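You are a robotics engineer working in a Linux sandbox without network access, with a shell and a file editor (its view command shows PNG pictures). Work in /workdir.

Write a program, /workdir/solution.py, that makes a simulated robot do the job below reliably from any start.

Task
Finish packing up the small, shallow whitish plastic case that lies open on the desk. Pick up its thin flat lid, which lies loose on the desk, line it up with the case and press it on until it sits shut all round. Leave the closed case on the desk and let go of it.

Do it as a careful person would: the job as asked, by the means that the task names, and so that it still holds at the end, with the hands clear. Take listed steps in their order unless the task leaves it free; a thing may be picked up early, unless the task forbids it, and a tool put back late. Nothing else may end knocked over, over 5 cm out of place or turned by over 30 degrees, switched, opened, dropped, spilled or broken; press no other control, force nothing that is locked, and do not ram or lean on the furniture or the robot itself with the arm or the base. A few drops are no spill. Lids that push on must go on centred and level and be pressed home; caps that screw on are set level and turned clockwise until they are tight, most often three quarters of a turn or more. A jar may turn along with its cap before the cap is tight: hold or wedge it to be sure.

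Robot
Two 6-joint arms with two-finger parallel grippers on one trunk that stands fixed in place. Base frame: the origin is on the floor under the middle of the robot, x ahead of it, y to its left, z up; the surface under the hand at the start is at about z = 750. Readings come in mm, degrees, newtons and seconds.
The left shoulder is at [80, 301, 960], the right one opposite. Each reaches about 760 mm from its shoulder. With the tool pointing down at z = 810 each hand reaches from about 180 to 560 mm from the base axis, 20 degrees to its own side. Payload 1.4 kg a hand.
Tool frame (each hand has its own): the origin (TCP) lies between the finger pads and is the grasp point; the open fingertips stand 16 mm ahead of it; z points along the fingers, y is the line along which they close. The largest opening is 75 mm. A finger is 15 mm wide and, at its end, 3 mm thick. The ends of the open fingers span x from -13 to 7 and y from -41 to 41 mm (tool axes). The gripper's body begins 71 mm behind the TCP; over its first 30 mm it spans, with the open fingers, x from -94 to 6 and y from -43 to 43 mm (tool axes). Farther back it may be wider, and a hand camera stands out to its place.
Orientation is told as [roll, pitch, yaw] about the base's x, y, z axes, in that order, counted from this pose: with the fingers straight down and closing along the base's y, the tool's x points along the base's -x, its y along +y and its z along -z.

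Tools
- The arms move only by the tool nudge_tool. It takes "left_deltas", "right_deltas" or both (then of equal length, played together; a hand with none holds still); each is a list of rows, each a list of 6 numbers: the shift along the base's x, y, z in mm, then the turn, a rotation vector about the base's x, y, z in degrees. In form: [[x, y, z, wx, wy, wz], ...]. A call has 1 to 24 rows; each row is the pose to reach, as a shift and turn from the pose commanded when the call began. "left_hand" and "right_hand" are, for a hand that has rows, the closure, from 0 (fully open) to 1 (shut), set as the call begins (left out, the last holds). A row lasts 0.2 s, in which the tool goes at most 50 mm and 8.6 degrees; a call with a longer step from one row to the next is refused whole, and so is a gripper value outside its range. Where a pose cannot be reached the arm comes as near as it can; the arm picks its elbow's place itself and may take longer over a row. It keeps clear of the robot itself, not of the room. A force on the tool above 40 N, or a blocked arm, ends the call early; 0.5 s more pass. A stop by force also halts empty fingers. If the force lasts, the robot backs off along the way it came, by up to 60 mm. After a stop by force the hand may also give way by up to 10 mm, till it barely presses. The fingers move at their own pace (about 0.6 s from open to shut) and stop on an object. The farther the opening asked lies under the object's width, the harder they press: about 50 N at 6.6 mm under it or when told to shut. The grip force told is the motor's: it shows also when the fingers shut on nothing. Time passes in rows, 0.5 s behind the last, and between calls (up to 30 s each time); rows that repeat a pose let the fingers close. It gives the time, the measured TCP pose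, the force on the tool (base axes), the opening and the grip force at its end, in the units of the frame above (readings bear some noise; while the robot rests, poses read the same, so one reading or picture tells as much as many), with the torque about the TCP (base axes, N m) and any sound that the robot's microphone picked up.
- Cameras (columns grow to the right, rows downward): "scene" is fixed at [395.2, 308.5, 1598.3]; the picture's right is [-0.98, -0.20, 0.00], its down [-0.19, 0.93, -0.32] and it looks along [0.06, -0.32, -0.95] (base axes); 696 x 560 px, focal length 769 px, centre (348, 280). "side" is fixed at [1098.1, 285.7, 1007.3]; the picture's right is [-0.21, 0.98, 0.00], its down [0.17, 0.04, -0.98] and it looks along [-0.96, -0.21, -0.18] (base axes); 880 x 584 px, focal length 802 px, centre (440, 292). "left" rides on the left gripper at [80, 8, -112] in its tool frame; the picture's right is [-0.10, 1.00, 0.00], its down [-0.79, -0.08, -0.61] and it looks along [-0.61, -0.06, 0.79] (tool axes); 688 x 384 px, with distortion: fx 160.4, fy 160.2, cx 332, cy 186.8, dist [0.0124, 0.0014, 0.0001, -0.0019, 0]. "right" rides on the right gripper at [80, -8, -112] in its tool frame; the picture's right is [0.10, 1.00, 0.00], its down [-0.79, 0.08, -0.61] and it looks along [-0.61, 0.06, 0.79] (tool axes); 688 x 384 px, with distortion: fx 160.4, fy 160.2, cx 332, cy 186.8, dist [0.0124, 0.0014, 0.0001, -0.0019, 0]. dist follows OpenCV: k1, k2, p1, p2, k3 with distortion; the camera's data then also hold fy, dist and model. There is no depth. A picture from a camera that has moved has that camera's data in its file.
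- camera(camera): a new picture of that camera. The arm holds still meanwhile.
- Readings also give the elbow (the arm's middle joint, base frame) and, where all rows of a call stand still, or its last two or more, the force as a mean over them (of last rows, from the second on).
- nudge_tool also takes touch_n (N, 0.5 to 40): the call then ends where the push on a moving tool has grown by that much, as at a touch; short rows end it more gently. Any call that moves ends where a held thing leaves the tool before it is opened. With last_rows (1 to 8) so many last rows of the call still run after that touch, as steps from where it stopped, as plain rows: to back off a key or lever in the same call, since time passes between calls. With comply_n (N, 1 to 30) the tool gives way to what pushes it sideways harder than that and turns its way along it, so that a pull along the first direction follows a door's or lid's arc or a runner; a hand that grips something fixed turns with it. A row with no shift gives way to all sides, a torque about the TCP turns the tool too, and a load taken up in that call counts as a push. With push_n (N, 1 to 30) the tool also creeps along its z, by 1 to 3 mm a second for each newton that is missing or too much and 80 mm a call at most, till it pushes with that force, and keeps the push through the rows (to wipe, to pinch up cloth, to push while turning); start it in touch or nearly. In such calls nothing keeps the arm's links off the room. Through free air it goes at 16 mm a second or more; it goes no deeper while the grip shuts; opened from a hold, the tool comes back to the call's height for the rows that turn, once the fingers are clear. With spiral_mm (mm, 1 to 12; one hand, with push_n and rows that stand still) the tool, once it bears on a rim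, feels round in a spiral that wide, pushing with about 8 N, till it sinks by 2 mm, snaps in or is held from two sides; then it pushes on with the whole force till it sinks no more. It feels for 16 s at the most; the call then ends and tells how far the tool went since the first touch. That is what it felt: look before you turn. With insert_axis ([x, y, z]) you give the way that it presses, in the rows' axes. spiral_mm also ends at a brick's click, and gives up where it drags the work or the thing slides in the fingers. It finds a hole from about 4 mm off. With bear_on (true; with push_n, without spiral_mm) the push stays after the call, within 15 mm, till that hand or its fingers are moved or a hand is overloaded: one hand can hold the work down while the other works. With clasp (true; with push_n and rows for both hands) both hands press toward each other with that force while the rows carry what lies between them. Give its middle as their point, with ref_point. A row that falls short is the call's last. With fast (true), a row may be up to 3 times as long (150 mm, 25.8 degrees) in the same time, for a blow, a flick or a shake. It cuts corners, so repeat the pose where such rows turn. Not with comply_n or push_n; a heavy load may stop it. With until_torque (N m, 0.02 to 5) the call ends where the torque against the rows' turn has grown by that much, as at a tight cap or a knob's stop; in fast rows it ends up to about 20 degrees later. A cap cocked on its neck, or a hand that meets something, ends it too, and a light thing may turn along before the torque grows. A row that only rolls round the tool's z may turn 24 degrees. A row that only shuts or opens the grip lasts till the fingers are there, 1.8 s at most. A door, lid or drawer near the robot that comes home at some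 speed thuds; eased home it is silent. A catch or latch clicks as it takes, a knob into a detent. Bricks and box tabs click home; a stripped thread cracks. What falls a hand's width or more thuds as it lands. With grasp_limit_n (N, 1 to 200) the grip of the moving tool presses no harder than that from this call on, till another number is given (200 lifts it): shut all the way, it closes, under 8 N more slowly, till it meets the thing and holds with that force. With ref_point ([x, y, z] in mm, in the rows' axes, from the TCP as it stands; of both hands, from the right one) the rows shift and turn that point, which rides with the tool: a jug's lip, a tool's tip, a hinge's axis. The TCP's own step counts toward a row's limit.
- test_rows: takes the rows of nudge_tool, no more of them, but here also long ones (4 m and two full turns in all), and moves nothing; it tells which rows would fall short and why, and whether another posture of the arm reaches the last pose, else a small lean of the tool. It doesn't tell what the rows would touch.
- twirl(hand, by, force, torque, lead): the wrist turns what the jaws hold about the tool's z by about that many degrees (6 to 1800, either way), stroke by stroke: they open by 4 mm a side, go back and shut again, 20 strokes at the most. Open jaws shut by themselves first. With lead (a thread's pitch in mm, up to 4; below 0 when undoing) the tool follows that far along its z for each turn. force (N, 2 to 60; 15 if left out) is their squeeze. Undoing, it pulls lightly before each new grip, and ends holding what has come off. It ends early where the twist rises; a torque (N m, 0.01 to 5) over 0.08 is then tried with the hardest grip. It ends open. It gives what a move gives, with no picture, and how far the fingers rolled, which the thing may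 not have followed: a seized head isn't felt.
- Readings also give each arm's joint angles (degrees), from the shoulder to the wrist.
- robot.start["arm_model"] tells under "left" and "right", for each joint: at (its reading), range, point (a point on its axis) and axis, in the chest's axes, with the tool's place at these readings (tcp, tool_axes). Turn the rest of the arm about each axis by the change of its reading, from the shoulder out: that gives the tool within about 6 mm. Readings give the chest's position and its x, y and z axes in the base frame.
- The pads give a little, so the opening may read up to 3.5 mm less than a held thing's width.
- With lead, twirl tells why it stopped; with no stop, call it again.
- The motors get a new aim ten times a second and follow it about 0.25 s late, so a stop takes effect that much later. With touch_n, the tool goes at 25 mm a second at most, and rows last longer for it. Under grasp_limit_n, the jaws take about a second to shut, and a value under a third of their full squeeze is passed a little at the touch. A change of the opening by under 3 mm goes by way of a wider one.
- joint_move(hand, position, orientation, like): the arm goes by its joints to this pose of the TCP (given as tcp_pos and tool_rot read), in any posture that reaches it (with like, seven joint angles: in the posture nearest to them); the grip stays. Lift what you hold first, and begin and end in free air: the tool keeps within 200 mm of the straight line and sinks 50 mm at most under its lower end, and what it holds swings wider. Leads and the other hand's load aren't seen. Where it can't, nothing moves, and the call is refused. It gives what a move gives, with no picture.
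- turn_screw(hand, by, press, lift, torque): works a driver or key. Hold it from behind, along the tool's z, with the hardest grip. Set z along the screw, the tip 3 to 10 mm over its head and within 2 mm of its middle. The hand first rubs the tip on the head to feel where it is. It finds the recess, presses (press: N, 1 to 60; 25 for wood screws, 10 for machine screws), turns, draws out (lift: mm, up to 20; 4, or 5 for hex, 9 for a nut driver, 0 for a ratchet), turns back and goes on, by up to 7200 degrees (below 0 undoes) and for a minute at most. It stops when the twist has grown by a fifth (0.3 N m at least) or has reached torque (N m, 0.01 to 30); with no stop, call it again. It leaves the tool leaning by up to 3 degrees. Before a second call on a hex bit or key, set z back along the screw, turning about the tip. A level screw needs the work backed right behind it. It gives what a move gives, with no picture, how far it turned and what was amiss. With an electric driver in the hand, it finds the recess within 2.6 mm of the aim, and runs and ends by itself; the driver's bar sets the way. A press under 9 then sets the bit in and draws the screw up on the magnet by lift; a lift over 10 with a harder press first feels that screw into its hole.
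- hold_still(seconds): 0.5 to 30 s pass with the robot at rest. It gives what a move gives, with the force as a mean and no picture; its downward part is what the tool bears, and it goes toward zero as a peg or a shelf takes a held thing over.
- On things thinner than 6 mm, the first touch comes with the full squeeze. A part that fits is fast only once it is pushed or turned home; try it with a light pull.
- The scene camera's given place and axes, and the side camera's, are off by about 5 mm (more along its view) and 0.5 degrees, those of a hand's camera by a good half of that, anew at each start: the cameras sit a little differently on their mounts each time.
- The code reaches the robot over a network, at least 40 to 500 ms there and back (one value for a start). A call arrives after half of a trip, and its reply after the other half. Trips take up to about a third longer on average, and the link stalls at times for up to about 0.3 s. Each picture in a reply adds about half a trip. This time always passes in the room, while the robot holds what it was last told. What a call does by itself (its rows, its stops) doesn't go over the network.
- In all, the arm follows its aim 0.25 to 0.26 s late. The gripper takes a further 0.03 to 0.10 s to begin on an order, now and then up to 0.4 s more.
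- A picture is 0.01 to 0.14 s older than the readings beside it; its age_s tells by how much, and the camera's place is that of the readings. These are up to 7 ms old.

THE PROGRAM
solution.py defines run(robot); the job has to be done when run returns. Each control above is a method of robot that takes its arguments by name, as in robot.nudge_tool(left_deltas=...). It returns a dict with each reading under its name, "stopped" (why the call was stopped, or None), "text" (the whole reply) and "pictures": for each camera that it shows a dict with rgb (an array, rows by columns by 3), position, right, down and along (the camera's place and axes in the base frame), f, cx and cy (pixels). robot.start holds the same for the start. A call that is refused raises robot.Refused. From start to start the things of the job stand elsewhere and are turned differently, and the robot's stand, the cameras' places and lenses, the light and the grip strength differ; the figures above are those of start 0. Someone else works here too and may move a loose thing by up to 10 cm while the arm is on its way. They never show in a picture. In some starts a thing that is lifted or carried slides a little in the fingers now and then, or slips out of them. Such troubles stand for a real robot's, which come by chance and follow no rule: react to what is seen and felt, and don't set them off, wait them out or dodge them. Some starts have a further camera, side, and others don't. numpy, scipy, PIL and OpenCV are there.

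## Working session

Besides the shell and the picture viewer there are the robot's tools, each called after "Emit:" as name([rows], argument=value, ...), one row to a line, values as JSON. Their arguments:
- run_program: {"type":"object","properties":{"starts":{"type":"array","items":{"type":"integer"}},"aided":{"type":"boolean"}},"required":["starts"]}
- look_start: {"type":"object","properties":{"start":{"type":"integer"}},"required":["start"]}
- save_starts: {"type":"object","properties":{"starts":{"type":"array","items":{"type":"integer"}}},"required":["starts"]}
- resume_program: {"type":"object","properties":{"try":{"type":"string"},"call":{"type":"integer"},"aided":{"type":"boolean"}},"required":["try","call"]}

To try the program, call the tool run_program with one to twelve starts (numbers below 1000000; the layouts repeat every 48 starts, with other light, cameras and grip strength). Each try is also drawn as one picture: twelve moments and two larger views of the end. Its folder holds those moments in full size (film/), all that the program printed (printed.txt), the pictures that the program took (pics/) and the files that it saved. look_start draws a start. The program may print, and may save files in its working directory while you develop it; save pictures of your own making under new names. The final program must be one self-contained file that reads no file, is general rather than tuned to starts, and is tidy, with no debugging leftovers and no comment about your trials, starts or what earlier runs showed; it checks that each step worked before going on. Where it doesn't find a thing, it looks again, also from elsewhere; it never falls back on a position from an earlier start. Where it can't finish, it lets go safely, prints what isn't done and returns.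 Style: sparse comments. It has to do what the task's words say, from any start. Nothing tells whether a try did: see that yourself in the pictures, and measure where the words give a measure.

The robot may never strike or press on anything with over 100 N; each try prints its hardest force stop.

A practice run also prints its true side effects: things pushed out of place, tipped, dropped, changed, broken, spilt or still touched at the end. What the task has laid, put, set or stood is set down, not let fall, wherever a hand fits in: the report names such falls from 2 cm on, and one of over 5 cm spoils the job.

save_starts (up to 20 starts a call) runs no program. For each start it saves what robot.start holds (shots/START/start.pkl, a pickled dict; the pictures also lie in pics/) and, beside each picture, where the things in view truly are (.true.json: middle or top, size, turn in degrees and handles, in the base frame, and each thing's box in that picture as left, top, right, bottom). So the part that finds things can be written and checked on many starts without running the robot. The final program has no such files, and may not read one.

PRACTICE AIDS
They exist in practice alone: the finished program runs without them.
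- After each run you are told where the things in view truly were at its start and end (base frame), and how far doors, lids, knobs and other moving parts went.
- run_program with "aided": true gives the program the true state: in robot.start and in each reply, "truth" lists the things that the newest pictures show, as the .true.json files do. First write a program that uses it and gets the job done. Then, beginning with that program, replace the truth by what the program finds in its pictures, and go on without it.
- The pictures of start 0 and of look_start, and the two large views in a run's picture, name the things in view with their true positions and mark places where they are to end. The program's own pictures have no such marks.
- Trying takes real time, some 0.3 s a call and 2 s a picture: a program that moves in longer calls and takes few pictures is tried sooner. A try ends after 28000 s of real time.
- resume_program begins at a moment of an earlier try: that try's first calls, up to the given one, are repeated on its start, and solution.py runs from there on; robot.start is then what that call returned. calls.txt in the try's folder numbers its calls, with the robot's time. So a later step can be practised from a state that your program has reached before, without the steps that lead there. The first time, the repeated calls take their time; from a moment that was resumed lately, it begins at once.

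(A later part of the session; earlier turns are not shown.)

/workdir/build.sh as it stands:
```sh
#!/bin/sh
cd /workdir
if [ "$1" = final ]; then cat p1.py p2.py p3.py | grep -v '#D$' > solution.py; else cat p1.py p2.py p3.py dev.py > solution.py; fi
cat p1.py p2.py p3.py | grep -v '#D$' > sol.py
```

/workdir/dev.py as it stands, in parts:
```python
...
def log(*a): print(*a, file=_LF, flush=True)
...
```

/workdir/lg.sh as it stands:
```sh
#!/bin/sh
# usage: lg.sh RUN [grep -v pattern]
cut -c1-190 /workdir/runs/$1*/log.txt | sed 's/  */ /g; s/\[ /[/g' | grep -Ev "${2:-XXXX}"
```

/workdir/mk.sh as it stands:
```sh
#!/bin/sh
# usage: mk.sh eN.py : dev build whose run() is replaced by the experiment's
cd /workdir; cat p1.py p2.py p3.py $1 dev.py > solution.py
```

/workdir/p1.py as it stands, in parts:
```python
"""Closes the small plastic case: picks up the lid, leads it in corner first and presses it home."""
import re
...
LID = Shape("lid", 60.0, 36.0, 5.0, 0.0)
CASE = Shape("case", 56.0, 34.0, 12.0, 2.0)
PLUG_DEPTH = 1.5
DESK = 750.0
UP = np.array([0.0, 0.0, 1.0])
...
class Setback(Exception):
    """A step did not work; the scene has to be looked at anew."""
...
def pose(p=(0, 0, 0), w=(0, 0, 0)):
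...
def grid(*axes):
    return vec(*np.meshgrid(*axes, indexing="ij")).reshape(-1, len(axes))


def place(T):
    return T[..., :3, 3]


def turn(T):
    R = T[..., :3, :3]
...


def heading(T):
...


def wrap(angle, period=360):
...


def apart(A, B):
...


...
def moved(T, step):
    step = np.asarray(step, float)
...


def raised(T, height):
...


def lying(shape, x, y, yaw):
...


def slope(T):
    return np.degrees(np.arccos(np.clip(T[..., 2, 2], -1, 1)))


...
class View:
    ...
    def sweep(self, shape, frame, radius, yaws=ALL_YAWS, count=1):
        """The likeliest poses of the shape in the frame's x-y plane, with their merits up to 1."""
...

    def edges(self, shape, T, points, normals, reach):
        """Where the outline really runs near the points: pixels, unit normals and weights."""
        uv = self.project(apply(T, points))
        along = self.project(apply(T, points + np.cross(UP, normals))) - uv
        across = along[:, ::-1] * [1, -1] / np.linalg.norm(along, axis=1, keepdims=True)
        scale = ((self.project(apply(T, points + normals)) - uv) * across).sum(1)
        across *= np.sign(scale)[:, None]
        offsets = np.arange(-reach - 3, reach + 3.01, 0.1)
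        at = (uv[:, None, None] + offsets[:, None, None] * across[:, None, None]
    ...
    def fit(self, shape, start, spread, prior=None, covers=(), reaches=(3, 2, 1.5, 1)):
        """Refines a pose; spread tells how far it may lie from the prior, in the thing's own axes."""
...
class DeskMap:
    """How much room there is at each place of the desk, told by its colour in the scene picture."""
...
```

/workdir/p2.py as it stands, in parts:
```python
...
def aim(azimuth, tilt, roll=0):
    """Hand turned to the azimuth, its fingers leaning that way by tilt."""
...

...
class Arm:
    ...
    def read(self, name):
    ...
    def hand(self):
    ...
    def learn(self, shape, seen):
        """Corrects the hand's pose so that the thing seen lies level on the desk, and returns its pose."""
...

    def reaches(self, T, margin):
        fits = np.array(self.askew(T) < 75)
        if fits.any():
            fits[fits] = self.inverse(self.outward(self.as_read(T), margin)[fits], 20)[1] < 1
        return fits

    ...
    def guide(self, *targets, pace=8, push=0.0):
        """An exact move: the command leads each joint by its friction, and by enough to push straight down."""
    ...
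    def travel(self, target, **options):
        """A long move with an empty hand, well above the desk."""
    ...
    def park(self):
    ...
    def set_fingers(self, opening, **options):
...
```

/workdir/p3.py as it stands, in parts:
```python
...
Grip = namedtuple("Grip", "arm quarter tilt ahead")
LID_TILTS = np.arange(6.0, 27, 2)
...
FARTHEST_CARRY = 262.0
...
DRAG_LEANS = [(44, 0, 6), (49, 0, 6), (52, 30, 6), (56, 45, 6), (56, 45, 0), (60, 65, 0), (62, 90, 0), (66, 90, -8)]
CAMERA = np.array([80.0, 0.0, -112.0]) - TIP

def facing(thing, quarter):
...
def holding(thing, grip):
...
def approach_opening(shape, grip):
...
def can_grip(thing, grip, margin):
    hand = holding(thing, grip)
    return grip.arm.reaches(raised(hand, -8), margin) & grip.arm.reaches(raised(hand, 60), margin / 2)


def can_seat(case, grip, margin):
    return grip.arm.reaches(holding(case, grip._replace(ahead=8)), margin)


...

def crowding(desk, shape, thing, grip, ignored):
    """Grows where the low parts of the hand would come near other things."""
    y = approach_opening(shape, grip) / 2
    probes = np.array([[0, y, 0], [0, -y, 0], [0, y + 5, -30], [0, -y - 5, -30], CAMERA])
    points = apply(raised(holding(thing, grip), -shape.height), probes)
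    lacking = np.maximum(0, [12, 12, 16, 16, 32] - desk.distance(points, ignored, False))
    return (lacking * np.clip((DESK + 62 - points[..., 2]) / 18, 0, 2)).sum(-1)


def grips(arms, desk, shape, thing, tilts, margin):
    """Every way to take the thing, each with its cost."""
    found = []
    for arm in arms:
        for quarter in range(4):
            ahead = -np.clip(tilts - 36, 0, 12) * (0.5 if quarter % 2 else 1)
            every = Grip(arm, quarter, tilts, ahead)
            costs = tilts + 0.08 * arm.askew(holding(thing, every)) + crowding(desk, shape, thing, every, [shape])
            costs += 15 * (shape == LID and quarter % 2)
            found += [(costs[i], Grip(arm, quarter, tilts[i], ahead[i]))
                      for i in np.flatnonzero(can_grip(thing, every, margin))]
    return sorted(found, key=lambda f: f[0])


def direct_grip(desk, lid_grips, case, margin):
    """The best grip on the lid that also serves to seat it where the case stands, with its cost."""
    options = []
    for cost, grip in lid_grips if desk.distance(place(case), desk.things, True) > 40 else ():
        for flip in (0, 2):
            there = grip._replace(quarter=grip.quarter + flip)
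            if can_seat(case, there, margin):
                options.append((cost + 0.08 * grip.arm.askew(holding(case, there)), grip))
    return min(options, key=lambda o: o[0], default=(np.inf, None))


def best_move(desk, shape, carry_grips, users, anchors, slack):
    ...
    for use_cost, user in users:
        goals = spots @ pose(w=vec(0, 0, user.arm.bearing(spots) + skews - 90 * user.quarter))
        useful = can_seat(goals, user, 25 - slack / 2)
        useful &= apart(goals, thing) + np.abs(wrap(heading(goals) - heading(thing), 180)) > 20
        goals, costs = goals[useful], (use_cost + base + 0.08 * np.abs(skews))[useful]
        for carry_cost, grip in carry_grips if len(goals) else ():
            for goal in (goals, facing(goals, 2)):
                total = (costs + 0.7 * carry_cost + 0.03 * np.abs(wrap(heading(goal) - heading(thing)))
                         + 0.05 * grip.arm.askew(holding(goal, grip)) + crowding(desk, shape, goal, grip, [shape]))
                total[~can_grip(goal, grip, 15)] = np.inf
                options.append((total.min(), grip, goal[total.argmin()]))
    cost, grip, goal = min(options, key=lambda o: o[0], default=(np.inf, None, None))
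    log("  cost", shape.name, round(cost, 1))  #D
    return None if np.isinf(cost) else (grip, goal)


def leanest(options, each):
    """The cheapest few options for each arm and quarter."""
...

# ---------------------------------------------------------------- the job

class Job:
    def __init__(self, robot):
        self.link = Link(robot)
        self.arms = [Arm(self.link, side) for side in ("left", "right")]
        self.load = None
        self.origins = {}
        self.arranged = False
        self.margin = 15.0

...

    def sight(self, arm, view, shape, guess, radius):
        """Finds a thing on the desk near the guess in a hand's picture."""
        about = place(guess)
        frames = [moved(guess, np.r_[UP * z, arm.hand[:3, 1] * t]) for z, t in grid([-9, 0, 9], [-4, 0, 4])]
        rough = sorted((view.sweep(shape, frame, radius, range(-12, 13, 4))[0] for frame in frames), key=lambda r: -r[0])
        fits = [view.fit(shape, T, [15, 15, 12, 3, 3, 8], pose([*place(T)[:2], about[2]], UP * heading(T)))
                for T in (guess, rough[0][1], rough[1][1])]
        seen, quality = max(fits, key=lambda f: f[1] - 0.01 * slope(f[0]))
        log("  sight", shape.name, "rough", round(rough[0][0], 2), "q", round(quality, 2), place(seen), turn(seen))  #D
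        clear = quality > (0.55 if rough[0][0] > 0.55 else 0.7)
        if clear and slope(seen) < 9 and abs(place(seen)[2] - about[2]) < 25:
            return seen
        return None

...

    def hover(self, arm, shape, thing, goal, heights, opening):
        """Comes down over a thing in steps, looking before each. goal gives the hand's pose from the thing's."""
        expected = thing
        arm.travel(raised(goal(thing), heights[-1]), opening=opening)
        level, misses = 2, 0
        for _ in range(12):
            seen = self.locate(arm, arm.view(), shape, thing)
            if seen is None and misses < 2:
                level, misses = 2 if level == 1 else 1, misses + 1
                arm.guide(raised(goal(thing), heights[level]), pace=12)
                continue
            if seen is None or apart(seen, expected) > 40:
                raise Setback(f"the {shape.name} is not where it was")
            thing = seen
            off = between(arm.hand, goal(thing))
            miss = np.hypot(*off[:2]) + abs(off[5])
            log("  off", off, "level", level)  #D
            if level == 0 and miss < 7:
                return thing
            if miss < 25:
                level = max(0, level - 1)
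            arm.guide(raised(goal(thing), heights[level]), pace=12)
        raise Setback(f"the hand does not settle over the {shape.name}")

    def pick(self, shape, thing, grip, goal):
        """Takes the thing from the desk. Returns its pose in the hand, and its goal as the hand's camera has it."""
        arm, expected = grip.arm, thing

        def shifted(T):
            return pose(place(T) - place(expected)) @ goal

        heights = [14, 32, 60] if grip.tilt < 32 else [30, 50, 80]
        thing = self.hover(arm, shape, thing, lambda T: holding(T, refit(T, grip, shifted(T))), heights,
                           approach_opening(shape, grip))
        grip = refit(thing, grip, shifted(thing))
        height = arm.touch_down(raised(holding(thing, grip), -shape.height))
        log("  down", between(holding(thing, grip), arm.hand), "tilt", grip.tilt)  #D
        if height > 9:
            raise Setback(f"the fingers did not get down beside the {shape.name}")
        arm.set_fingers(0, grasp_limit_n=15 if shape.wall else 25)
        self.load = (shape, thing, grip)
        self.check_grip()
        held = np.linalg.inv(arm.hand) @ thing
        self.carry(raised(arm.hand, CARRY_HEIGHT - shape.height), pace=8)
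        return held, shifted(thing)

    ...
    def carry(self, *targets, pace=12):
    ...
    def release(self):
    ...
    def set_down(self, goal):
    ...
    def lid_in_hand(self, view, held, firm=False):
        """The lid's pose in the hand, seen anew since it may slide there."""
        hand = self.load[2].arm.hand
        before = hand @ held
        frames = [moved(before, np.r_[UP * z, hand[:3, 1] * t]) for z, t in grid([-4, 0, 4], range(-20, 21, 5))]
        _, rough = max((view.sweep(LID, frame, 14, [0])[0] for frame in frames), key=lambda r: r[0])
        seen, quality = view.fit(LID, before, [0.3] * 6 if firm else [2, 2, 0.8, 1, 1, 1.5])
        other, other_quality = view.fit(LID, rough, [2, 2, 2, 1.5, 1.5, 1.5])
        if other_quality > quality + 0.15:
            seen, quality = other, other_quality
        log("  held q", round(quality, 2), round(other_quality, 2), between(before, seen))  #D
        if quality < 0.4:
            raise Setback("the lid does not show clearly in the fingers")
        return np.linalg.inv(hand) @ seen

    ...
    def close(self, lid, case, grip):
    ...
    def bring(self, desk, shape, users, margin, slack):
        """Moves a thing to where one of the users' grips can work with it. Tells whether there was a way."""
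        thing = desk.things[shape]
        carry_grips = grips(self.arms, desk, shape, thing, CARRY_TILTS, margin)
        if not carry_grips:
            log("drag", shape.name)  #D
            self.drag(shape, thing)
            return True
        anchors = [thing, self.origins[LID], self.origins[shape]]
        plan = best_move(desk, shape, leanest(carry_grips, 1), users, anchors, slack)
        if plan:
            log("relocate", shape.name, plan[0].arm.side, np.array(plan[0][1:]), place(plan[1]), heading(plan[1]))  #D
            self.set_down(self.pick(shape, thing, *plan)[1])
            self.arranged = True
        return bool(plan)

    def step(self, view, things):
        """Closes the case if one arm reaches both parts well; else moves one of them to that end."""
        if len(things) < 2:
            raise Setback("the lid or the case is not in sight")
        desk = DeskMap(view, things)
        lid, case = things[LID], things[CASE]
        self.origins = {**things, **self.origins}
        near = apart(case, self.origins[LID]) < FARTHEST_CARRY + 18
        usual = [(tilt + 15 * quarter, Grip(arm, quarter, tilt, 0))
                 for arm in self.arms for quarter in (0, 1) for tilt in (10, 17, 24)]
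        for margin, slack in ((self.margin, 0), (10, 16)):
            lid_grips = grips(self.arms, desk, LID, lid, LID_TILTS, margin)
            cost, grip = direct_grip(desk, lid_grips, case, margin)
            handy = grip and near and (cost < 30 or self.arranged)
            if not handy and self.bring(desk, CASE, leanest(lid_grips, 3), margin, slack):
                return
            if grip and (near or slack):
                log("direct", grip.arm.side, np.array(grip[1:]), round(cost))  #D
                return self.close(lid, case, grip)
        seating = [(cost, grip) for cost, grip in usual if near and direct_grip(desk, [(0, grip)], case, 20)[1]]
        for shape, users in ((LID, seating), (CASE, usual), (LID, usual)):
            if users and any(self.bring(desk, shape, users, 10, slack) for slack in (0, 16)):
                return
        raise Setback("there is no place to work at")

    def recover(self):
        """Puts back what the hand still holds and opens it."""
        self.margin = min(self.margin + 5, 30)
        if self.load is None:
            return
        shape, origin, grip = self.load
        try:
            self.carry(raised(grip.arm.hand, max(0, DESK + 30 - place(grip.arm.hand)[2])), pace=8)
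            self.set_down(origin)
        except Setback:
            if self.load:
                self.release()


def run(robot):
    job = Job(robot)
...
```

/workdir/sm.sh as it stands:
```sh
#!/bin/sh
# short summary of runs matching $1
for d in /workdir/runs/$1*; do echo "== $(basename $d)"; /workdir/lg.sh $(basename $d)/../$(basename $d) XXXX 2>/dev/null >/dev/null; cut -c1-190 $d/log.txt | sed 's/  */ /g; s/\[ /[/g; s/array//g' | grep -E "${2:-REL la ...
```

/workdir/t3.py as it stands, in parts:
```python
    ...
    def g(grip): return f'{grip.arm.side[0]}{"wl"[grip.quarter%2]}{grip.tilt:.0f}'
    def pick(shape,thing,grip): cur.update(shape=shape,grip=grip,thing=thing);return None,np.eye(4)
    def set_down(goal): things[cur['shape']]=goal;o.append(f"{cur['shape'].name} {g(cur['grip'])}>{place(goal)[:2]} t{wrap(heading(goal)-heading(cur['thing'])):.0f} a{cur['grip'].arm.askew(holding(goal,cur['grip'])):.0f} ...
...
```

```bash
cd /workdir && python3 - <<'E'
s=open('p3.py').read()
def rep(a,b):
    global s
    assert s.count(a)==1,(s.count(a),a)
    s=s.replace(a,b)
# --- sighting as free functions
a=s.index('    def sight(self');b=s.index('    def hover(self')
s=s[:a]+'''    def search(self, things):
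        """Looks over the desk with the hands' cameras for what the scene picture does not show."""
        for arm, inward in zip(self.arms, (-1, 1)):
            for distance, azimuth in SEARCH_POINTS:
                if len(things) < 2:
                    above = pose([*arm.pivots[0, :2], DESK + 100], UP * inward * azimuth) @ pose([distance, 0, 0])
                    arm.travel(above @ aim(0, 20 if distance < 550 else 35))
                    things = {**things_near(arm.view(), above), **things}
            arm.park()
        log("search", {s.name: np.r_[place(T), heading(T)] for s, T in things.items()})  #D
        return things

    def locate(self, arm, view, shape, guess):
        if self.piled:
            return sight_on_pile(view, guess)
        seen = sight(arm, view, shape, guess, 30)
        if seen is None:
            rough = things_near(view, guess).get(shape)
            if rough is not None:
                rough = facing(rough, 2 * round(wrap(heading(guess) - heading(rough)) / 180))
                seen = sight(arm, view, shape, flat(shape, rough), 15)
        return None if seen is None else arm.learn(shape, seen)

'''+s[b:]
rep('''# ---------------------------------------------------------------- the job
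''','''# ---------------------------------------------------------------- finding things with a hand's camera

def things_near(view, about):
    found = {}
    for height in (0, -8, 8):
        things = view.things(raised(flat(LID, about), height), 135)
        found = {**{shape: flat(shape, T) for shape, T in things.items()}, **found}
    return found


def sight(arm, view, shape, guess, radius):
    """The pose of a thing that lies on the desk near the guess, or None."""
    frames = [moved(guess, np.r_[UP * z, arm.hand[:3, 1] * t]) for z, t in grid([-9, 0, 9], [-4, 0, 4])]
    rough = view.sweeps(shape, frames, radius)
    fits = [view.fit(shape, T, [15, 15, 12, 3, 3, 8], flat(shape, T)) for T in (guess, rough[0][1], rough[1][1])]
    seen, quality = max(fits, key=lambda f: f[1] - 0.01 * slope(f[0]))
    log("  sight", shape.name, "rough", round(rough[0][0], 2), "q", round(quality, 2), place(seen), turn(seen))  #D
    clear = quality > (0.55 if rough[0][0] > 0.55 else 0.7)
    return seen if clear and slope(seen) < 9 and abs(place(seen)[2] - place(guess)[2]) < 25 else None


def sight_on_pile(view, guess):
    """The place on the desk under a lid that rests on the case or leans against it, or None."""
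    leans = [(0, 0, 0), (20, 0, 0), (-20, 0, 0), (0, 12, 0), (0, -12, 0)]
    rough = view.sweeps(LID, [guess @ pose(UP * z, lean) for z in (-4, 6, 16) for lean in leans], 25)
    seen, quality = max((view.fit(LID, T, [15, 15, 12, 6, 6, 8]) for _, T in rough[:3]), key=lambda f: f[1])
    log("  sight pile", round(quality, 2), place(seen), turn(seen))  #D
    return flat(LID, seen) if quality > 0.7 else None


# ---------------------------------------------------------------- the job
''')
rep('''        _, rough = max((view.sweep(LID, frame, 14, [0])[0] for frame in frames), key=lambda r: r[0])
''','''        _, rough = view.sweeps(LID, frames, 14, [0])[0]
''')
rep('''CAMERA = np''','''SEARCH_POINTS = [(450, 0), (600, 0), (600, 18), (600, 36), (450, 42), (450, 21)]  # from a shoulder: distance, azimuth
CAMERA = np''')
rep('''        self.arranged = False
''','''        self.moves = 0
        self.lid_lifted = False
        self.piled = False
''')
rep('''        heights = [14, 32, 60] if grip.tilt < 32 else [30, 50, 80]
''','''        heights = [14, 32, 60] if grip.tilt < 32 and not self.piled else [30, 50, 80]
''')
rep('''        if height > 9:
''','''        if height > 9 + self.piled * CASE.height:
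''')
rep('''        self.load = (shape, thing, grip)
''','''        self.load = (shape, thing, grip)
        self.lid_lifted |= shape == LID
''')
rep('''            self.arranged = True
''','''            self.moves += 1
''')
a=s.index('    def step(self');
s=s[:a]+'''    def step(self, view, things):
        """Closes the case if one arm reaches both parts well; else moves one of them to that end."""
        self.piled = self.lid_lifted and list(things) == [LID]
        if self.piled:
            things = {**things, CASE: flat(CASE, things[LID])}
        elif len(things) < 2:
            things = self.search(things)
        if len(things) < 2:
            raise Setback("the lid or the case is not in sight")
        desk = DeskMap(view, things)
        lid, case = things[LID], things[CASE]
        self.origins = {**things, **self.origins}
        near = apart(case, self.origins[LID]) < FARTHEST_CARRY + 18
        for margin, slack in () if self.piled else ((self.margin, 0), (10, 16)):
            lid_grips = grips(self.arms, desk, LID, lid, LID_TILTS, margin)
            cost, grip = direct_grip(desk, lid_grips, case, margin)
            handy = near and cost < 30 + 18 * self.moves
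            if not handy and self.bring(desk, CASE, leanest(lid_grips, 3), margin, slack):
                return
            if grip and (near or slack):
                log("direct", grip.arm.side, np.array(grip[1:]), round(cost))  #D
                return self.close(lid, case, grip)
        usual = [(tilt + 15 * quarter, Grip(arm, quarter, tilt, 0))
                 for arm in self.arms for quarter in (0, 1) for tilt in (10, 17, 24)]
        seating = [(cost, grip) for cost, grip in usual if near and direct_grip(desk, [(0, grip)], case, 20)[1]]
        for shape, users in ((LID, seating), (CASE, [] if self.piled else usual), (LID, usual)):
            if users and any(self.bring(desk, shape, users, 10, slack) for slack in (0, 16)):
                self.lid_lifted &= not self.piled
                return
        raise Setback("there is no place to work at")

    def put_back(self):
        """Lays what the hand still holds where it was, and opens the hand."""
        if self.load is None:
            return
        _, origin, grip = self.load
        try:
            self.carry(raised(grip.arm.hand, max(0, DESK + 30 - place(grip.arm.hand)[2])), pace=8)
            self.set_down(origin)
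        except Setback:
            if self.load:
                self.release()


def run(robot):
    job = Job(robot)
    for rounds_left in range(14, -1, -1):
        try:
            job.put_back()
            view, things = job.survey()
            if job.link.snapped and CASE not in things:
                print("The case is shut.")
                return
            job.link.snapped = False
            if rounds_left:
                job.step(view, things)
        except Setback as setback:
            print(f"Setback: {setback}.")
            log("SETBACK", setback)  #D
            job.margin = min(job.margin + 5, 30)
    print("Not done: the lid is not pressed onto the case.")
'''
rep('''    return grip.arm.reaches(holding(case, grip._replace(ahead=8)), margin)
''','''    return grip.arm.reaches(holding(case, grip._replace(ahead=8)), margin, 70)
''')
rep('''    return grip.arm.reaches(raised(hand, -8), margin) & grip.arm.reaches(raised(hand, 60), margin / 2)
''','''    return grip.arm.reaches(raised(hand, -8), margin) & grip.arm.reaches(raised(hand, 60), margin / 2)
''')
rep('''costs = tilts + 0.08 * arm.askew(holding(thing, every)) + crowding(desk, shape, thing, every, [shape])
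''','''costs = tilts + strain(arm, holding(thing, every)) + crowding(desk, shape, thing, every)
''')
rep("cost + 0.08 * grip.arm.askew(holding(case, there))","cost + strain(grip.arm, holding(case, there))")
rep("+ 0.05 * grip.arm.askew(holding(goal, grip)) + crowding(desk, shape, goal, grip, [shape]))","+ 0.6 * strain(grip.arm, holding(goal, grip)) + crowding(desk, shape, goal, grip))")
rep("def crowding(desk, shape, thing, grip, ignored):","""def strain(arm, hand):
    askew = arm.askew(hand)
    return 0.08 * askew + 0.5 * np.maximum(0, askew - 70)


def crowding(desk, shape, thing, grip):""")
rep("desk.distance(points, ignored, False))","desk.distance(points, [shape], False))")
open('p3.py','w').write(s)

s=open('p2.py').read()
rep('''    def reaches(self, T, margin):
        fits = np.array(self.askew(T) < 75)
''','''    def reaches(self, T, margin, most_askew=100):
        fits = np.array(self.askew(T) < most_askew)
''')
open('p2.py','w').write(s)

s=open('p1.py').read()
rep('''"""Closes the small plastic case: picks up the lid, leads it in corner first and presses it home."""''','''"""Closes the small plastic case: brings it within easy reach, sets the lid on level and presses it home."""''')
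rep('PLUG_DEPTH = 1.5\n','')
rep('''def slope(T):''','''def flat(shape, T):
    return lying(shape, *place(T)[:2], heading(T))


def slope(T):''')
rep('''    def edges(self''','''    def sweeps(self, shape, frames, radius, yaws=range(-12, 13, 4)):
        return sorted((self.sweep(shape, frame, radius, yaws)[0] for frame in frames), key=lambda f: -f[0])

    def edges(self''')
open('p1.py','w').write(s)
E
cat > e16.py <<'E'


_Job = Job
class Job(_Job):
    drops = 0
    blind = True

    def survey(self):
        view, things = _Job.survey(self)
        if self.blind and np.random.default_rng().random() < 0.35:
            things.pop(CASE, None); log("BLIND")
        self.blind = False
        return view, things

    def lead_in(self, held, case, side, ahead):
        self.ctx = (held, case)
        return _Job.lead_in(self, held, case, side, ahead)

    def covers(self, held):
        if self.drops >= 3:
            return _Job.covers(self, held)
        self.drops += 1
        rng = np.random.default_rng()
        _, _, grip = self.load
        arm = grip.arm
        a = rng.uniform(-20, 25)
        d = rng.normal(0, 4)
        now = facing(arm.hand @ held, grip.quarter)
        side = np.sign((np.linalg.inv(facing(self.ctx[1], grip.quarter)) @ now)[1, 3])
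        arm.guide(pose(now[:3, :3] @ [d, side * a, 0]) @ moved(arm.hand, [0, 0, 0, 0, 0, rng.normal(0, 8)]))
        log("DROP", round(20 + a), round(d))
        arm.set_fingers(approach_opening(LID, grip))
        arm.set_fingers(0)
        arm.view()
        log("  TRUTH", [(x["centre"], x["yaw"], x["tilt"]) for x in self.link.state.get("truth", []) if "case" in x["name"]])
        raise Setback("dropped")
E
./build.sh dev; sed -i 's/def pick(shape,thing,grip): cur.update(shape=shape,grip=grip,thing=thing);return None,np.eye(4)/def pick(shape,thing,grip,goal): cur.update(shape=shape,grip=grip,thing=thing);return None,goal/' t3.py; python3 t3.py "[31,12,25,35,11,21,33]"; ./mk.sh e16.py
```

```text
31 [544. -47.][748. 175.] | drag | case lw42>[540. 105.] t-32 a0 | lid rw21>[405. -90.] t-74 a60 | CLOSE lw14 a0 14s
12 [438.  -8.][605.  -3.] | case lw36>[465.  75.] t-4 a0 | CLOSE lw6 a0 12s
25 [473. -48.][513.  49.] | case lw15>[390. -30.] t44 a64 | CLOSE rw6 a20 11s
35 [476.  22.][606. 136.] | case lw27>[390.  30.] t-4 a0 | CLOSE lw6 a0 8s
11 [474. -53.][545. -64.] | CLOSE rw20 a19 3s
21 [480.  31.][612. 277.] | case lw21>[495. 120.] t-30 a0 | CLOSE lw6 a0 9s
33 [469. -51.][555. 132.] | case lw15>[390. -15.] t-32 a56 | CLOSE rw6 a40 11s
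```

```bash
cd /workdir && sed -i 's/return 0.08 \* askew + 0.5 \* np.maximum(0, askew - 70)/return 0.08 * askew + 1.5 * np.maximum(0, askew - 70)/' p3.py && ./build.sh dev && python3 t3.py "[12,35,21]"; ./mk.sh e16.py
```

```text
12 [438.  -8.][605.  -3.] | case lw36>[405.  75.] t52 a61 | CLOSE rw12 a20 13s
35 [476.  22.][606. 136.] | case lw27>[390.  30.] t60 a64 | CLOSE rw16 a20 8s
21 [480.  31.][612. 277.] | case lw21>[495. 120.] t-30 a0 | CLOSE lw6 a0 9s
```

Emit:
run_program(starts=[59,37,25,28,21,33], aided=true)

```text
start 59: the program ran to its end; ended at 327 s after 158 calls; force stops 0; side effects: none; picture: runs/027_start59/film.png
truly, at the start (base frame, mm): small plastic case middle [547.0, -62.0, 756.0], turned 45.0 degrees; plastic case lid middle [474.0, -49.0, 752.0], turned -135.0 degrees; pen middle [573.0, -219.0, 755.0], turned -65.0 degrees; stubby screwdriver middle [629.0, -148.0, 766.0], turned -25.0 degrees; right control key middle [709.0, -276.0, 775.0], slid to -0.0 (shut 0.0, open 4.0); computer mouse middle [651.0, -396.0, 769.0], turned -129.0 degrees; menu key middle [723.0, -258.0, 775.0], slid to -0.0 (shut 0.0, open 4.0); function key middle [738.0, -239.0, 775.0], slid to -0.0 (shut 0.0, open 4.0); right shift key middle [732.0, -277.0, 776.0], slid to -0.0 (shut 0.0, open 4.0); right alt key middle [752.0, -220.0, 775.0], slid to -0.0 (shut 0.0, open 4.0); cereal bowl middle [530.0, -544.0, 784.0], turned -135.0 degrees; slash key middle [754.0, -249.0, 775.0], slid to -0.0 (shut 0.0, open 4.0); enter key middle [744.0, -292.0, 776.0], slid to -0.0 (shut 0.0, open 4.0)
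truly, at the end (base frame, mm): small plastic case middle [432.0, -105.0, 756.0], turned 49.0 degrees; kitchen scale middle [283.0, -594.0, 759.0], turned -135.0 degrees; kitchen scale tare button middle [183.0, -572.0, 769.0], slid to -0.0 (shut 0.0, open 2.0); cereal bowl middle [530.0, -544.0, 784.0], turned -135.0 degrees; dock copy button middle [433.0, -701.0, 802.0], slid to -0.0 (shut 0.0, open 2.0); drive dock middle [481.0, -693.0, 776.0], turned -135.0 degrees; computer mouse middle [651.0, -396.0, 769.0], turned -129.0 degrees; plastic case lid middle [432.0, -105.0, 763.0], turned -130.0 degrees; pen middle [573.0, -219.0, 755.0], turned -65.0 degrees
truly, parts that move: right control key slides from 0 (shut) to 4 (open) mm: -0 at the start, -0 to -0 on the way, -0 at the end; menu key slides from 0 (shut) to 4 (open) mm: -0 at the start, -0 to -0 on the way, -0 at the end; function key slides from 0 (shut) to 4 (open) mm: -0 at the start, -0 to -0 on the way, -0 at the end; right shift key slides from 0 (shut) to 4 (open) mm: -0 at the start, -0 to -0 on the way, -0 at the end; right alt key slides from 0 (shut) to 4 (open) mm: -0 at the start, -0 to -0 on the way, -0 at the end; slash key slides from 0 (shut) to 4 (open) mm: -0 at the start, -0 to -0 on the way, -0 at the end; enter key slides from 0 (shut) to 4 (open) mm: -0 at the start, -0 to -0 on the way, -0 at the end; kitchen scale tare button slides from 0 (shut) to 2 (open) mm: -0 at the start, -0 to -0 on the way, -0 at the end
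Setback: dropped.
Setback: dropped.
Setback: dropped.
The case is shut.

start 37: the program ran to its end; ended at 958 s after 492 calls; force stops 0; side effects: none; picture: runs/027_start37/film.png
truly, at the start (base frame, mm): small plastic case middle [532.0, -14.0, 756.0], turned 168.0 degrees; plastic case lid middle [438.0, -85.0, 752.0], turned -135.0 degrees; pen middle [537.0, -255.0, 755.0], turned -65.0 degrees; stubby screwdriver middle [594.0, -184.0, 766.0], turned -25.0 degrees
truly, at the end (base frame, mm): small plastic case middle [405.0, -19.0, 756.0], turned -144.0 degrees; kitchen scale middle [247.0, -629.0, 759.0], turned -135.0 degrees; kitchen scale tare button middle [148.0, -607.0, 769.0], slid to -0.0 (shut 0.0, open 2.0); cereal bowl middle [495.0, -580.0, 784.0], turned -135.0 degrees; drive dock middle [445.0, -728.0, 776.0], turned -135.0 degrees; pen middle [537.0, -255.0, 755.0], turned -65.0 degrees; computer mouse middle [615.0, -431.0, 769.0], turned -129.0 degrees; stubby screwdriver middle [594.0, -184.0, 766.0], turned -25.0 degrees
truly, parts that move: kitchen scale tare button slides from 0 (shut) to 2 (open) mm: -0 at the start, -0 to -0 on the way, -0 at the end; dock power button slides from 0 (shut) to 2 (open) mm: -0 at the start, -0 to -0 on the way, -0 at the end; dock copy button slides from 0 (shut) to 2 (open) mm: -0 at the start, -0 to -0 on the way, -0 at the end; right control key slides from 0 (shut) to 4 (open) mm: -0 at the start, -0 to -0 on the way, -0 at the end; space key slides from 0 (shut) to 4 (open) mm: -0 at the start, -0 to -0 on the way, -0 at the end; left alt key slides from 0 (shut) to 4 (open) mm: -0 at the start, -0 to -0 on the way, -0 at the end; menu key slides from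 0 (shut) to 4 (open) mm: -0 at the start, -0 to -0 on the way, -0 at the end; function key slides from 0 (shut) to 4 (open) mm: -0 at the start, -0 to -0 on the way, -0 at the end
Setback: the case is out of reach for this grip on the lid.
Setback: dropped.
Setback: the lid or the case is not in sight.
Setback: the lid or the case is not in sight.
Setback: the lid or the case is not in sight.
Setback: the lid or the case is not in sight.
Setback: the lid or the case is not in sight.
Setback: the lid or the case is not in sight.
Setback: the lid or the case is not in sight.
Setback: the lid or the case is not in sight.
Setback: the lid or the case is not in sight.
Setback: the lid or the case is not in sight.
Not done: the lid is not pressed onto the case.

start 25: the program ran to its end; ended at 941 s after 456 calls; force stops 0; side effects: card box tipped; card box was pushed out of place; picture: runs/027_start25/film.png
truly, at the start (base frame, mm): small plastic case middle [513.0, 47.0, 756.0], turned 156.0 degrees; plastic case lid middle [474.0, -49.0, 752.0], turned -135.0 degrees; pen middle [573.0, -219.0, 755.0], turned -65.0 degrees; stubby screwdriver middle [629.0, -148.0, 766.0], turned -25.0 degrees
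truly, at the end (base frame, mm): small plastic case middle [387.0, -47.0, 767.0], turned -165.0 degrees; kitchen scale middle [283.0, -594.0, 759.0], turned -135.0 degrees; kitchen scale tare button middle [183.0, -572.0, 769.0], slid to -0.0 (shut 0.0, open 2.0); cereal bowl middle [530.0, -544.0, 784.0], turned -135.0 degrees; drive dock middle [481.0, -693.0, 776.0], turned -135.0 degrees; computer mouse middle [651.0, -396.0, 769.0], turned -129.0 degrees; pen middle [573.0, -219.0, 755.0], turned -65.0 degrees
truly, parts that move: kitchen scale tare button slides from 0 (shut) to 2 (open) mm: -0 at the start, -0 to -0 on the way, -0 at the end; dock power button slides from 0 (shut) to 2 (open) mm: -0 at the start, -0 to -0 on the way, -0 at the end; dock copy button slides from 0 (shut) to 2 (open) mm: -0 at the start, -0 to -0 on the way, -0 at the end; space key slides from 0 (shut) to 4 (open) mm: -0 at the start, -0 to -0 on the way, -0 at the end; right alt key slides from 0 (shut) to 4 (open) mm: -0 at the start, -0 to -0 on the way, -0 at the end; left alt key slides from 0 (shut) to 4 (open) mm: -0 at the start, -0 to -0 on the way, -0 at the end; function key slides from 0 (shut) to 4 (open) mm: -0 at the start, -0 to -0 on the way, -0 at the end; system key slides from 0 (shut) to 4 (open) mm: -0 at the start, -0 to -0 on the way, -0 at the end
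Setback: dropped.
Setback: dropped.
Setback: the lid is not properly in the fingers.
Setback: the lid or the case is not in sight.
Setback: the lid or the case is not in sight.
Setback: the lid or the case is not in sight.
Setback: the lid or the case is not in sight.
Setback: the lid or the case is not in sight.
Setback: the lid or the case is not in sight.
Setback: the lid or the case is not in sight.
Setback: the lid or the case is not in sight.
Setback: the lid or the case is not in sight.
Not done: the lid is not pressed onto the case.

start 28: the program ran to its end; ended at 357 s after 170 calls; force stops 0; side effects: none; picture: runs/027_start28/film.png
truly, at the start (base frame, mm): small plastic case middle [547.0, 91.0, 756.0], turned 152.0 degrees; plastic case lid middle [509.0, -85.0, 752.0], turned -135.0 degrees; pen middle [608.0, -255.0, 755.0], turned -65.0 degrees; stubby screwdriver middle [665.0, -184.0, 766.0], turned -25.0 degrees; right control key middle [744.0, -312.0, 775.0], slid to -0.0 (shut 0.0, open 4.0); menu key middle [759.0, -293.0, 775.0], slid to -0.0 (shut 0.0, open 4.0)
truly, at the end (base frame, mm): small plastic case middle [406.0, -78.0, 756.0], turned -163.0 degrees; kitchen scale tare button middle [218.0, -607.0, 769.0], slid to -0.0 (shut 0.0, open 2.0); kitchen scale middle [318.0, -629.0, 759.0], turned -135.0 degrees; cereal bowl middle [566.0, -580.0, 784.0], turned -135.0 degrees; drive dock middle [516.0, -728.0, 776.0], turned -135.0 degrees; pen middle [608.0, -255.0, 755.0], turned -65.0 degrees; plastic case lid middle [406.0, -78.0, 763.0], turned -163.0 degrees
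truly, parts that move: right control key slides from 0 (shut) to 4 (open) mm: -0 at the start, -0 to -0 on the way, -0 at the end; menu key slides from 0 (shut) to 4 (open) mm: -0 at the start, -0 to -0 on the way, -0 at the end; dock power button slides from 0 (shut) to 2 (open) mm: -0 at the start, -0 to -0 on the way, -0 at the end; space key slides from 0 (shut) to 4 (open) mm: -0 at the start, -0 to -0 on the way, -0 at the end; left control key slides from 0 (shut) to 4 (open) mm: -0 at the start, -0 to -0 on the way, -0 at the end; right alt key slides from 0 (shut) to 4 (open) mm: -0 at the start, -0 to -0 on the way, -0 at the end; function key slides from 0 (shut) to 4 (open) mm: -0 at the start, -0 to -0 on the way, -0 at the end; system key slides from 0 (shut) to 4 (open) mm: -0 at the start, -0 to -0 on the way, -0 at the end
Setback: the case is not where it was.
Setback: dropped.
Setback: dropped.
Setback: dropped.
The case is shut.

start 21: the program ran to its end; ended at 382 s after 176 calls; force stops 0; side effects: none; picture: runs/027_start21/film.png
truly, at the start (base frame, mm): small plastic case middle [605.0, 269.0, 756.0], turned 8.0 degrees; plastic case lid middle [474.0, 21.0, 752.0], turned -135.0 degrees; pen middle [573.0, -148.0, 755.0], turned -65.0 degrees; stubby screwdriver middle [629.0, -78.0, 766.0], turned -25.0 degrees; right control key middle [709.0, -205.0, 775.0], slid to -0.0 (shut 0.0, open 4.0); menu key middle [723.0, -187.0, 775.0], slid to -0.0 (shut 0.0, open 4.0)
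truly, at the end (base frame, mm): small plastic case middle [499.0, 164.0, 756.0], turned 77.0 degrees; kitchen scale middle [283.0, -523.0, 759.0], turned -135.0 degrees; kitchen scale tare button middle [183.0, -501.0, 769.0], slid to -0.0 (shut 0.0, open 2.0); dock copy button middle [433.0, -631.0, 802.0], slid to -0.0 (shut 0.0, open 2.0); cereal bowl middle [530.0, -474.0, 784.0], turned -135.0 degrees; drive dock middle [481.0, -622.0, 776.0], turned -135.0 degrees; plastic case lid middle [499.0, 164.0, 763.0], turned -103.0 degrees; computer mouse middle [651.0, -325.0, 769.0], turned -129.0 degrees
truly, parts that move: right control key slides from 0 (shut) to 4 (open) mm: -0 at the start, -0 to -0 on the way, -0 at the end; menu key slides from 0 (shut) to 4 (open) mm: -0 at the start, -0 to -0 on the way, -0 at the end; dock copy button slides from 0 (shut) to 2 (open) mm: -0 at the start, -0 to -0 on the way, -0 at the end; dock power button slides from 0 (shut) to 2 (open) mm: -0 at the start, -0 to -0 on the way, -0 at the end; left control key slides from 0 (shut) to 4 (open) mm: -0 at the start, -0 to -0 on the way, -0 at the end; system key slides from 0 (shut) to 4 (open) mm: -0 at the start, -0 to -0 on the way, -0 at the end; left alt key slides from 0 (shut) to 4 (open) mm: -0 at the start, -0 to -0 on the way, -0 at the end; left shift key slides from 0 (shut) to 4 (open) mm: -0 at the start, -0 to -0 on the way, -0 at the end
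Setback: dropped.
Setback: dropped.
Setback: dropped.
The case is shut.

start 33: the program ran to its end; ended at 3096 s after 2092 calls; force stops 0; side effects: none; picture: runs/027_start33/film.png
truly, at the start (base frame, mm): small plastic case middle [560.0, 133.0, 756.0], turned -69.0 degrees; plastic case lid middle [474.0, -49.0, 752.0], turned -135.0 degrees; pen middle [573.0, -219.0, 755.0], turned -65.0 degrees; stubby screwdriver middle [629.0, -148.0, 766.0], turned -25.0 degrees; function key middle [738.0, -239.0, 775.0], slid to -0.0 (shut 0.0, open 4.0); right shift key middle [732.0, -277.0, 776.0], slid to -0.0 (shut 0.0, open 4.0); computer mouse middle [651.0, -396.0, 769.0], turned -129.0 degrees; right alt key middle [752.0, -220.0, 775.0], slid to -0.0 (shut 0.0, open 4.0); slash key middle [754.0, -249.0, 775.0], slid to -0.0 (shut 0.0, open 4.0); full stop key middle [766.0, -234.0, 775.0], slid to -0.0 (shut 0.0, open 4.0); enter key middle [744.0, -292.0, 776.0], slid to -0.0 (shut 0.0, open 4.0); comma key middle [778.0, -219.0, 775.0], slid to -0.0 (shut 0.0, open 4.0); quote key middle [763.0, -268.0, 776.0], slid to -0.0 (shut 0.0, open 4.0); semicolon key middle [775.0, -253.0, 776.0], slid to -0.0 (shut 0.0, open 4.0); m key middle [789.0, -204.0, 775.0], slid to -0.0 (shut 0.0, open 4.0); space key middle [796.0, -164.0, 775.0], slid to -0.0 (shut 0.0, open 4.0)
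truly, at the end (base frame, mm): small plastic case middle [401.0, 6.0, 756.0], turned -145.0 degrees; kitchen scale middle [283.0, -594.0, 759.0], turned -135.0 degrees; kitchen scale tare button middle [183.0, -572.0, 769.0], slid to -0.0 (shut 0.0, open 2.0); cereal bowl middle [530.0, -544.0, 784.0], turned -135.0 degrees; drive dock middle [481.0, -693.0, 776.0], turned -135.0 degrees; computer mouse middle [651.0, -396.0, 769.0], turned -129.0 degrees; pen middle [573.0, -219.0, 755.0], turned -65.0 degrees
truly, parts that move: function key slides from 0 (shut) to 4 (open) mm: -0 at the start, -0 to -0 on the way, -0 at the end; right shift key slides from 0 (shut) to 4 (open) mm: -0 at the start, -0 to -0 on the way, -0 at the end; right alt key slides from 0 (shut) to 4 (open) mm: -0 at the start, -0 to -0 on the way, -0 at the end; slash key slides from 0 (shut) to 4 (open) mm: -0 at the start, -0 to -0 on the way, -0 at the end; full stop key slides from 0 (shut) to 4 (open) mm: -0 at the start, -0 to -0 on the way, -0 at the end; enter key slides from 0 (shut) to 4 (open) mm: -0 at the start, -0 to -0 on the way, -0 at the end; comma key slides from 0 (shut) to 4 (open) mm: -0 at the start, -0 to -0 on the way, -0 at the end; quote key slides from 0 (shut) to 4 (open) mm: -0 at the start, -0 to -0 on the way, -0 at the end
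Setback: dropped.
Setback: dropped.
Setback: dropped.
Setback: the lid did not snap in.
Setback: the lid did not snap in.
Setback: the lid did not snap in.
Setback: the lid did not snap in.
Setback: the lid did not snap in.
Setback: the lid did not snap in.
Setback: the lid did not snap in.
Setback: the lid did not snap in.
Not done: the lid is not pressed onto the case.
```

```bash
cd /workdir; for s in 37 25 33; do ./sm.sh 027_start$s 'DROP|SETBACK|relocate|direct|!!|survey|TRUTH|BLIND|search|SNAP|REL land' | sed "s/755. , //; s/762. , //; s/; the commanded pose is now the measured one//" | cut -c1-130 | head -$([ $s = 33 ] && echo 44 || echo 24); done
```

```text
== 027_start37
survey {'lid': ([436.3, -89.3, 45. ]), 'case': ([527.6, -18.4, 170. ])}
direct right [0. 22. -0.] 27
SETBACK the case is out of reach for this grip on the lid
survey {'lid': ([438.4, -94.2, 45. ]), 'case': ([527.6, -18.4, 170. ])}
relocate case right [2. 24. -0.] [405. -15. 762.] -140.43217617041984
survey {'lid': ([438.4, -94.2, 45. ])}
relocate lid right [0. 6. -0.] [360. -135. 755.] 28.81886047240452
survey {'lid': ([364.3, -138.4, 25. ])}
search {'lid': ([364.3, -138.4, 25. ]), 'case': ([409.8, -27.2, 38. ])}
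direct right [0. 6. -0.] 6
DROP 35 -1
 TRUTH [([405.0, -19.0, 756.0], -144.0, 0), ([426.0, -45.0, 757.0], -145.0, 20)]
SETBACK dropped
survey {}
search {'lid': ([433.8, -57.9, 38. ])}
SETBACK the lid or the case is not in sight
survey {}
search {'lid': ([433.2, -57.2, 38. ])}
SETBACK the lid or the case is not in sight
survey {}
search {'lid': ([433.2, -57.2, 38. ])}
SETBACK the lid or the case is not in sight
survey {}
== 027_start25
survey {'lid': ([473. , -48.3, 45. ]), 'case': ([513.1, 48.7, 155. ])}
relocate case left [2. 15. -0.] [390. -30. 762.] -160.68128680308268
survey {'lid': ([473. , -48.3, 45. ]), 'case': ([395.6, -24.7, 20. ])}
direct right [0. 6. -0.] 9
DROP 34 5
 TRUTH [([395.0, -27.0, 756.0], -158.0, 0), ([419.0, -52.0, 757.0], -158.0, 21)]
SETBACK dropped
survey {'lid': ([420.1, -50.9, 20. ])}
relocate lid left [3. 6. -0.] [345. -105. 755.] 34.41709726581465
survey {'lid': ([343.2, -100.6, 35. ]), 'case': ([395.1, -24.6, 22. ])}
direct right [0. 6. -0.] 7
DROP 12 4
 TRUTH [([395.0, -26.0, 756.0], -158.0, 0), ([405.0, -33.0, 765.0], -161.0, 0)]
SETBACK dropped
survey {'lid': ([407.5, -31. , 20. ])}
relocate lid right [0. 6. -0.] [450. -105. 755.] 26.594433625534627
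SETBACK the lid is not properly in the fingers
survey {}
search {}
SETBACK the lid or the case is not in sight
survey {}
search {}
SETBACK the lid or the case is not in sight
== 027_start33
survey {'lid': ([468.8, -51.1, 45. ]), 'case': ([554.6, 131.9, 113. ])}
BLIND
search {'case': ([560.1, 128. , 117. ]), 'lid': ([468.8, -51.1, 45. ])}
relocate case left [3. 18. -0.] [390. -15. 762.] 40.80513755443413
survey {'lid': ([468.8, -51.1, 45. ]), 'case': ([396.2, -5.2, 40. ])}
direct right [0. 6. -0.] 7
DROP 25 0
 TRUTH [([401.0, -5.0, 756.0], -141.0, 0), ([428.0, -38.0, 752.0], -144.0, 180)]
SETBACK dropped
survey {'lid': ([422.2, -39.2, 35. ]), 'case': ([396.2, -5.2, 40. ])}
direct left [3. 8. -0.] 25
DROP 5 7
 TRUTH [([401.0, -4.0, 756.0], -141.0, 0), ([432.0, -27.0, 760.0], -122.0, 165)]
SETBACK dropped
survey {'lid': ([428.9, -29.1, 55. ])}
relocate lid left [3. 6. -0.] [345. -105. 755.] 34.366649153625644
survey {'lid': ([347., -103., 755., 30.]), 'case': ([396.2, -5.2, 40. ])}
direct right [0. 6. -0.] 6
DROP 5 -3
 TRUTH [([401.0, -4.0, 756.0], -141.0, 0), ([404.0, -10.0, 765.0], -149.0, 180)]
SETBACK dropped
survey {'lid': ([403.7, -11.3, 30. ])}
relocate lid right [0. 6. -0.] [465. -75. 755.] 29.04379244147158
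survey {'lid': ([456.4, -73.3, 25. ]), 'case': ([397.4, -8.9, 35. ])}
direct right [0. 6. -0.] 7
 REL land [-0.8 0. -1.9] [0. 0. 0.] TRUE [-1.4 -0.2 0.5] yaw 0 tilt 180 case [403 -8 756]
SNAP False 20
 REL land [-0.5 -0.7 -2.7] [-0. 0.2 0.2] TRUE [-0.8 0.6 0.5] yaw 0 tilt 179 case [403 -8 756]
SNAP False 20
 REL land [0.5 -1.1 -2.5] [0.1 0. -0.3] TRUE [0.6 0.8 0.5] yaw -1 tilt 180 case [403 -8 756]
SNAP False 20
 REL land [0.3 0.9 -1.8] [0.2 0.1 0.1] TRUE [1.4 0.2 1.5] yaw 0 tilt 179 case [403 -8 756]
SNAP False 20
 REL land [-1. -0.6 -2.1] [0. 0.3 0.1] TRUE [-0.8 0.6 0.5] yaw 0 tilt 179 case [403 -7 756]
SNAP False 20
 REL land [0.3 0. -2.1] [-0. 0.2 -0. ] TRUE [-0.6 -0.8 0.5] yaw 0 tilt 180 case [403 -7 756]
SNAP False 20
 REL land [-0.7 0.6 -3.1] [0.1 0.1 -0.1] TRUE [-0.8 0.6 0.5] yaw 0 tilt 179 case [403 -7 756]
SNAP False 20
 REL land [0.2 0.2 -2.3] [0. 0.3 0.3] TRUE [0.8 -0.6 0.5] yaw 0 tilt 179 case [403 -7 756]
SNAP False 20
 REL land [1.5 0.5 -1.8] [0. -0.3 -0.1] TRUE [1.4 0.2 0.5] yaw 0 tilt 180 case [404 -6 756]
SNAP False 20
```

```bash
cd /workdir && cut -c1-170 runs/027_start25/log.txt | sed 's/  */ /g; s/\[ /[/g' | grep -B16 -A3 "not properly"; grep -n "scene t" runs/027_start37/log.txt | head -6; grep -n "scene t" runs/027_start25/log.txt | head -6;  cut -c1-170 runs/027_start37/log.txt | sed 's/  */ /g; s/\[ /[/g' | grep -B14 "out of reach" | head -20
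```

```text
 r t249.7 [392. -42.9 867.7] lag [-3.7 -2.7 2.7 0.1 0.2 0.4] Fz -0.8 op 58.2
 r t251.1 [405.5 -32.6 838.3] lag [-2. -1.6 3.3 0.1 0.1 0.3] Fz -0.1 op 58.2
 [pic 23 right t251.1]
 sight pile 1.0 [409.3 -41. 770.7] [-1.3 -0.4 20.4]
 off [3.8 -8.4 -83.3 -0.1 -0.1 0.1] level 2
 r t254.0 [408.6 -42. 803.1] lag [-0.3 2.7 5. 0.6 -0.5 0.1] Fz 0.9 op 58.2
 [pic 24 right t254.0]
 sight pile 1.0 [408.5 -41.3 769.9] [-0.7 -0.6 20.5]
 off [-0. 0.7 -48.1 0.1 0.1 -0. ] level 1
 r t256.6 [409.1 -40.7 783.5] lag [3.4 1.3 5.4 0.3 -0.7 0.1] Fz 1.6 op 58.2
 [pic 25 right t256.6]
 sight pile 1.0 [408. -40.2 769.6] [-1.3 -0.5 20.4]
 off [-1.2 0.5 -28.5 -0. 0. 0.1] level 0
 r t260.5 [406.9 -33.2 749.2] lag [2.8 7.6 12. 1.7 -0.4 0.1] Fz 4.2 op 58.3
 down [-1.1 7.1 -5.8 1.3 0.2 0. ] tilt 6.0
 r t266.7 [408.8 -40.1 748.4] lag [4.7 0.7 11.2 0. -1.2 0.2] Fz 5.0 op 16.5
SETBACK the lid is not properly in the fingers
 r t268.5 [407.4 -41. 778. ] lag [-3.1 -3.3 -8.9 -1.1 0.8 0.3] Fz -2.2 op 16.5
 r t270.3 [407.1 -40.5 779.2] lag [-3.5 -2.8 -7.7 -1.1 0.9 0. ] Fz -2.2 op 57.6
 r t272.5 [407. -41.3 817.5] lag [-1.7 -2.1 -8.7 -0.9 0.9 -0.1] Fz -1.9 op 57.6
3:   [pic 0 scene t6.0]
36:   [pic 5 scene t50.1]
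68:   [pic 10 scene t98.7]
96:   [pic 14 scene t143.3]
152:   [pic 26 scene t220.9]
194:   [pic 39 scene t295.4]
3:   [pic 0 scene t5.5]
31:   [pic 4 scene t59.5]
71:   [pic 11 scene t107.3]
99:   [pic 15 scene t174.1]
138:   [pic 22 scene t221.2]
164:   [pic 26 scene t277.7]
 sight lid rough 1.0 q 1.0 [444.7 -87.2 755.1] [-0.3 0.2 48.9]
 off [1.5 1.2 -31.1 0.5 -0.7 -0.2] level 1
 r t20.6 [444.3 -86.7 768.9] lag [3. 1.6 6.5 -0.1 -0.4 0.1] Fz 1.2 op 58.2
 [pic 3 right t20.6]
 sight lid rough 1.0 q 1.0 [444.8 -86.8 755. ] [-0.3 0.2 49. ]
 off [0.4 0. -13.9 0.5 -1.1 0.1] level 0
 r t23.8 [443.9 -87.2 753.7] lag [2.2 2. 16.2 -0. -0.3 -0.4] Fz 10.5 op 58.0
 down [-0.8 -0.6 -1.3 -0.3 0.4 -0.2] tilt 27.0
 r t26.4 [447.3 -86.7 753.7] lag [5.5 2.5 16.2 0.7 -1.1 -0.3] Fz 7.8 op 35.1
 r t28.4 [447.1 -86.5 787.9] lag [-2.7 -1.6 -9.5 -0.5 0.9 -0.2] Fz -2.3 op 35.1
 r t31.6 [525.9 -75.4 790.5] lag [0.5 -0.5 3.7 0.3 -0.3 0.2] Fz 0.2 op 35.1
 [pic 4 right t31.6]
 held q 0.65 0.65 [-10.4 -5.7 -2.3 -1.7 -14.6 0.1]
 sight case rough 0.97 q 1.0 [525.1 -16. 764.1] [0.4 -0.7 -7.6]
SETBACK the case is out of reach for this grip on the lid
```

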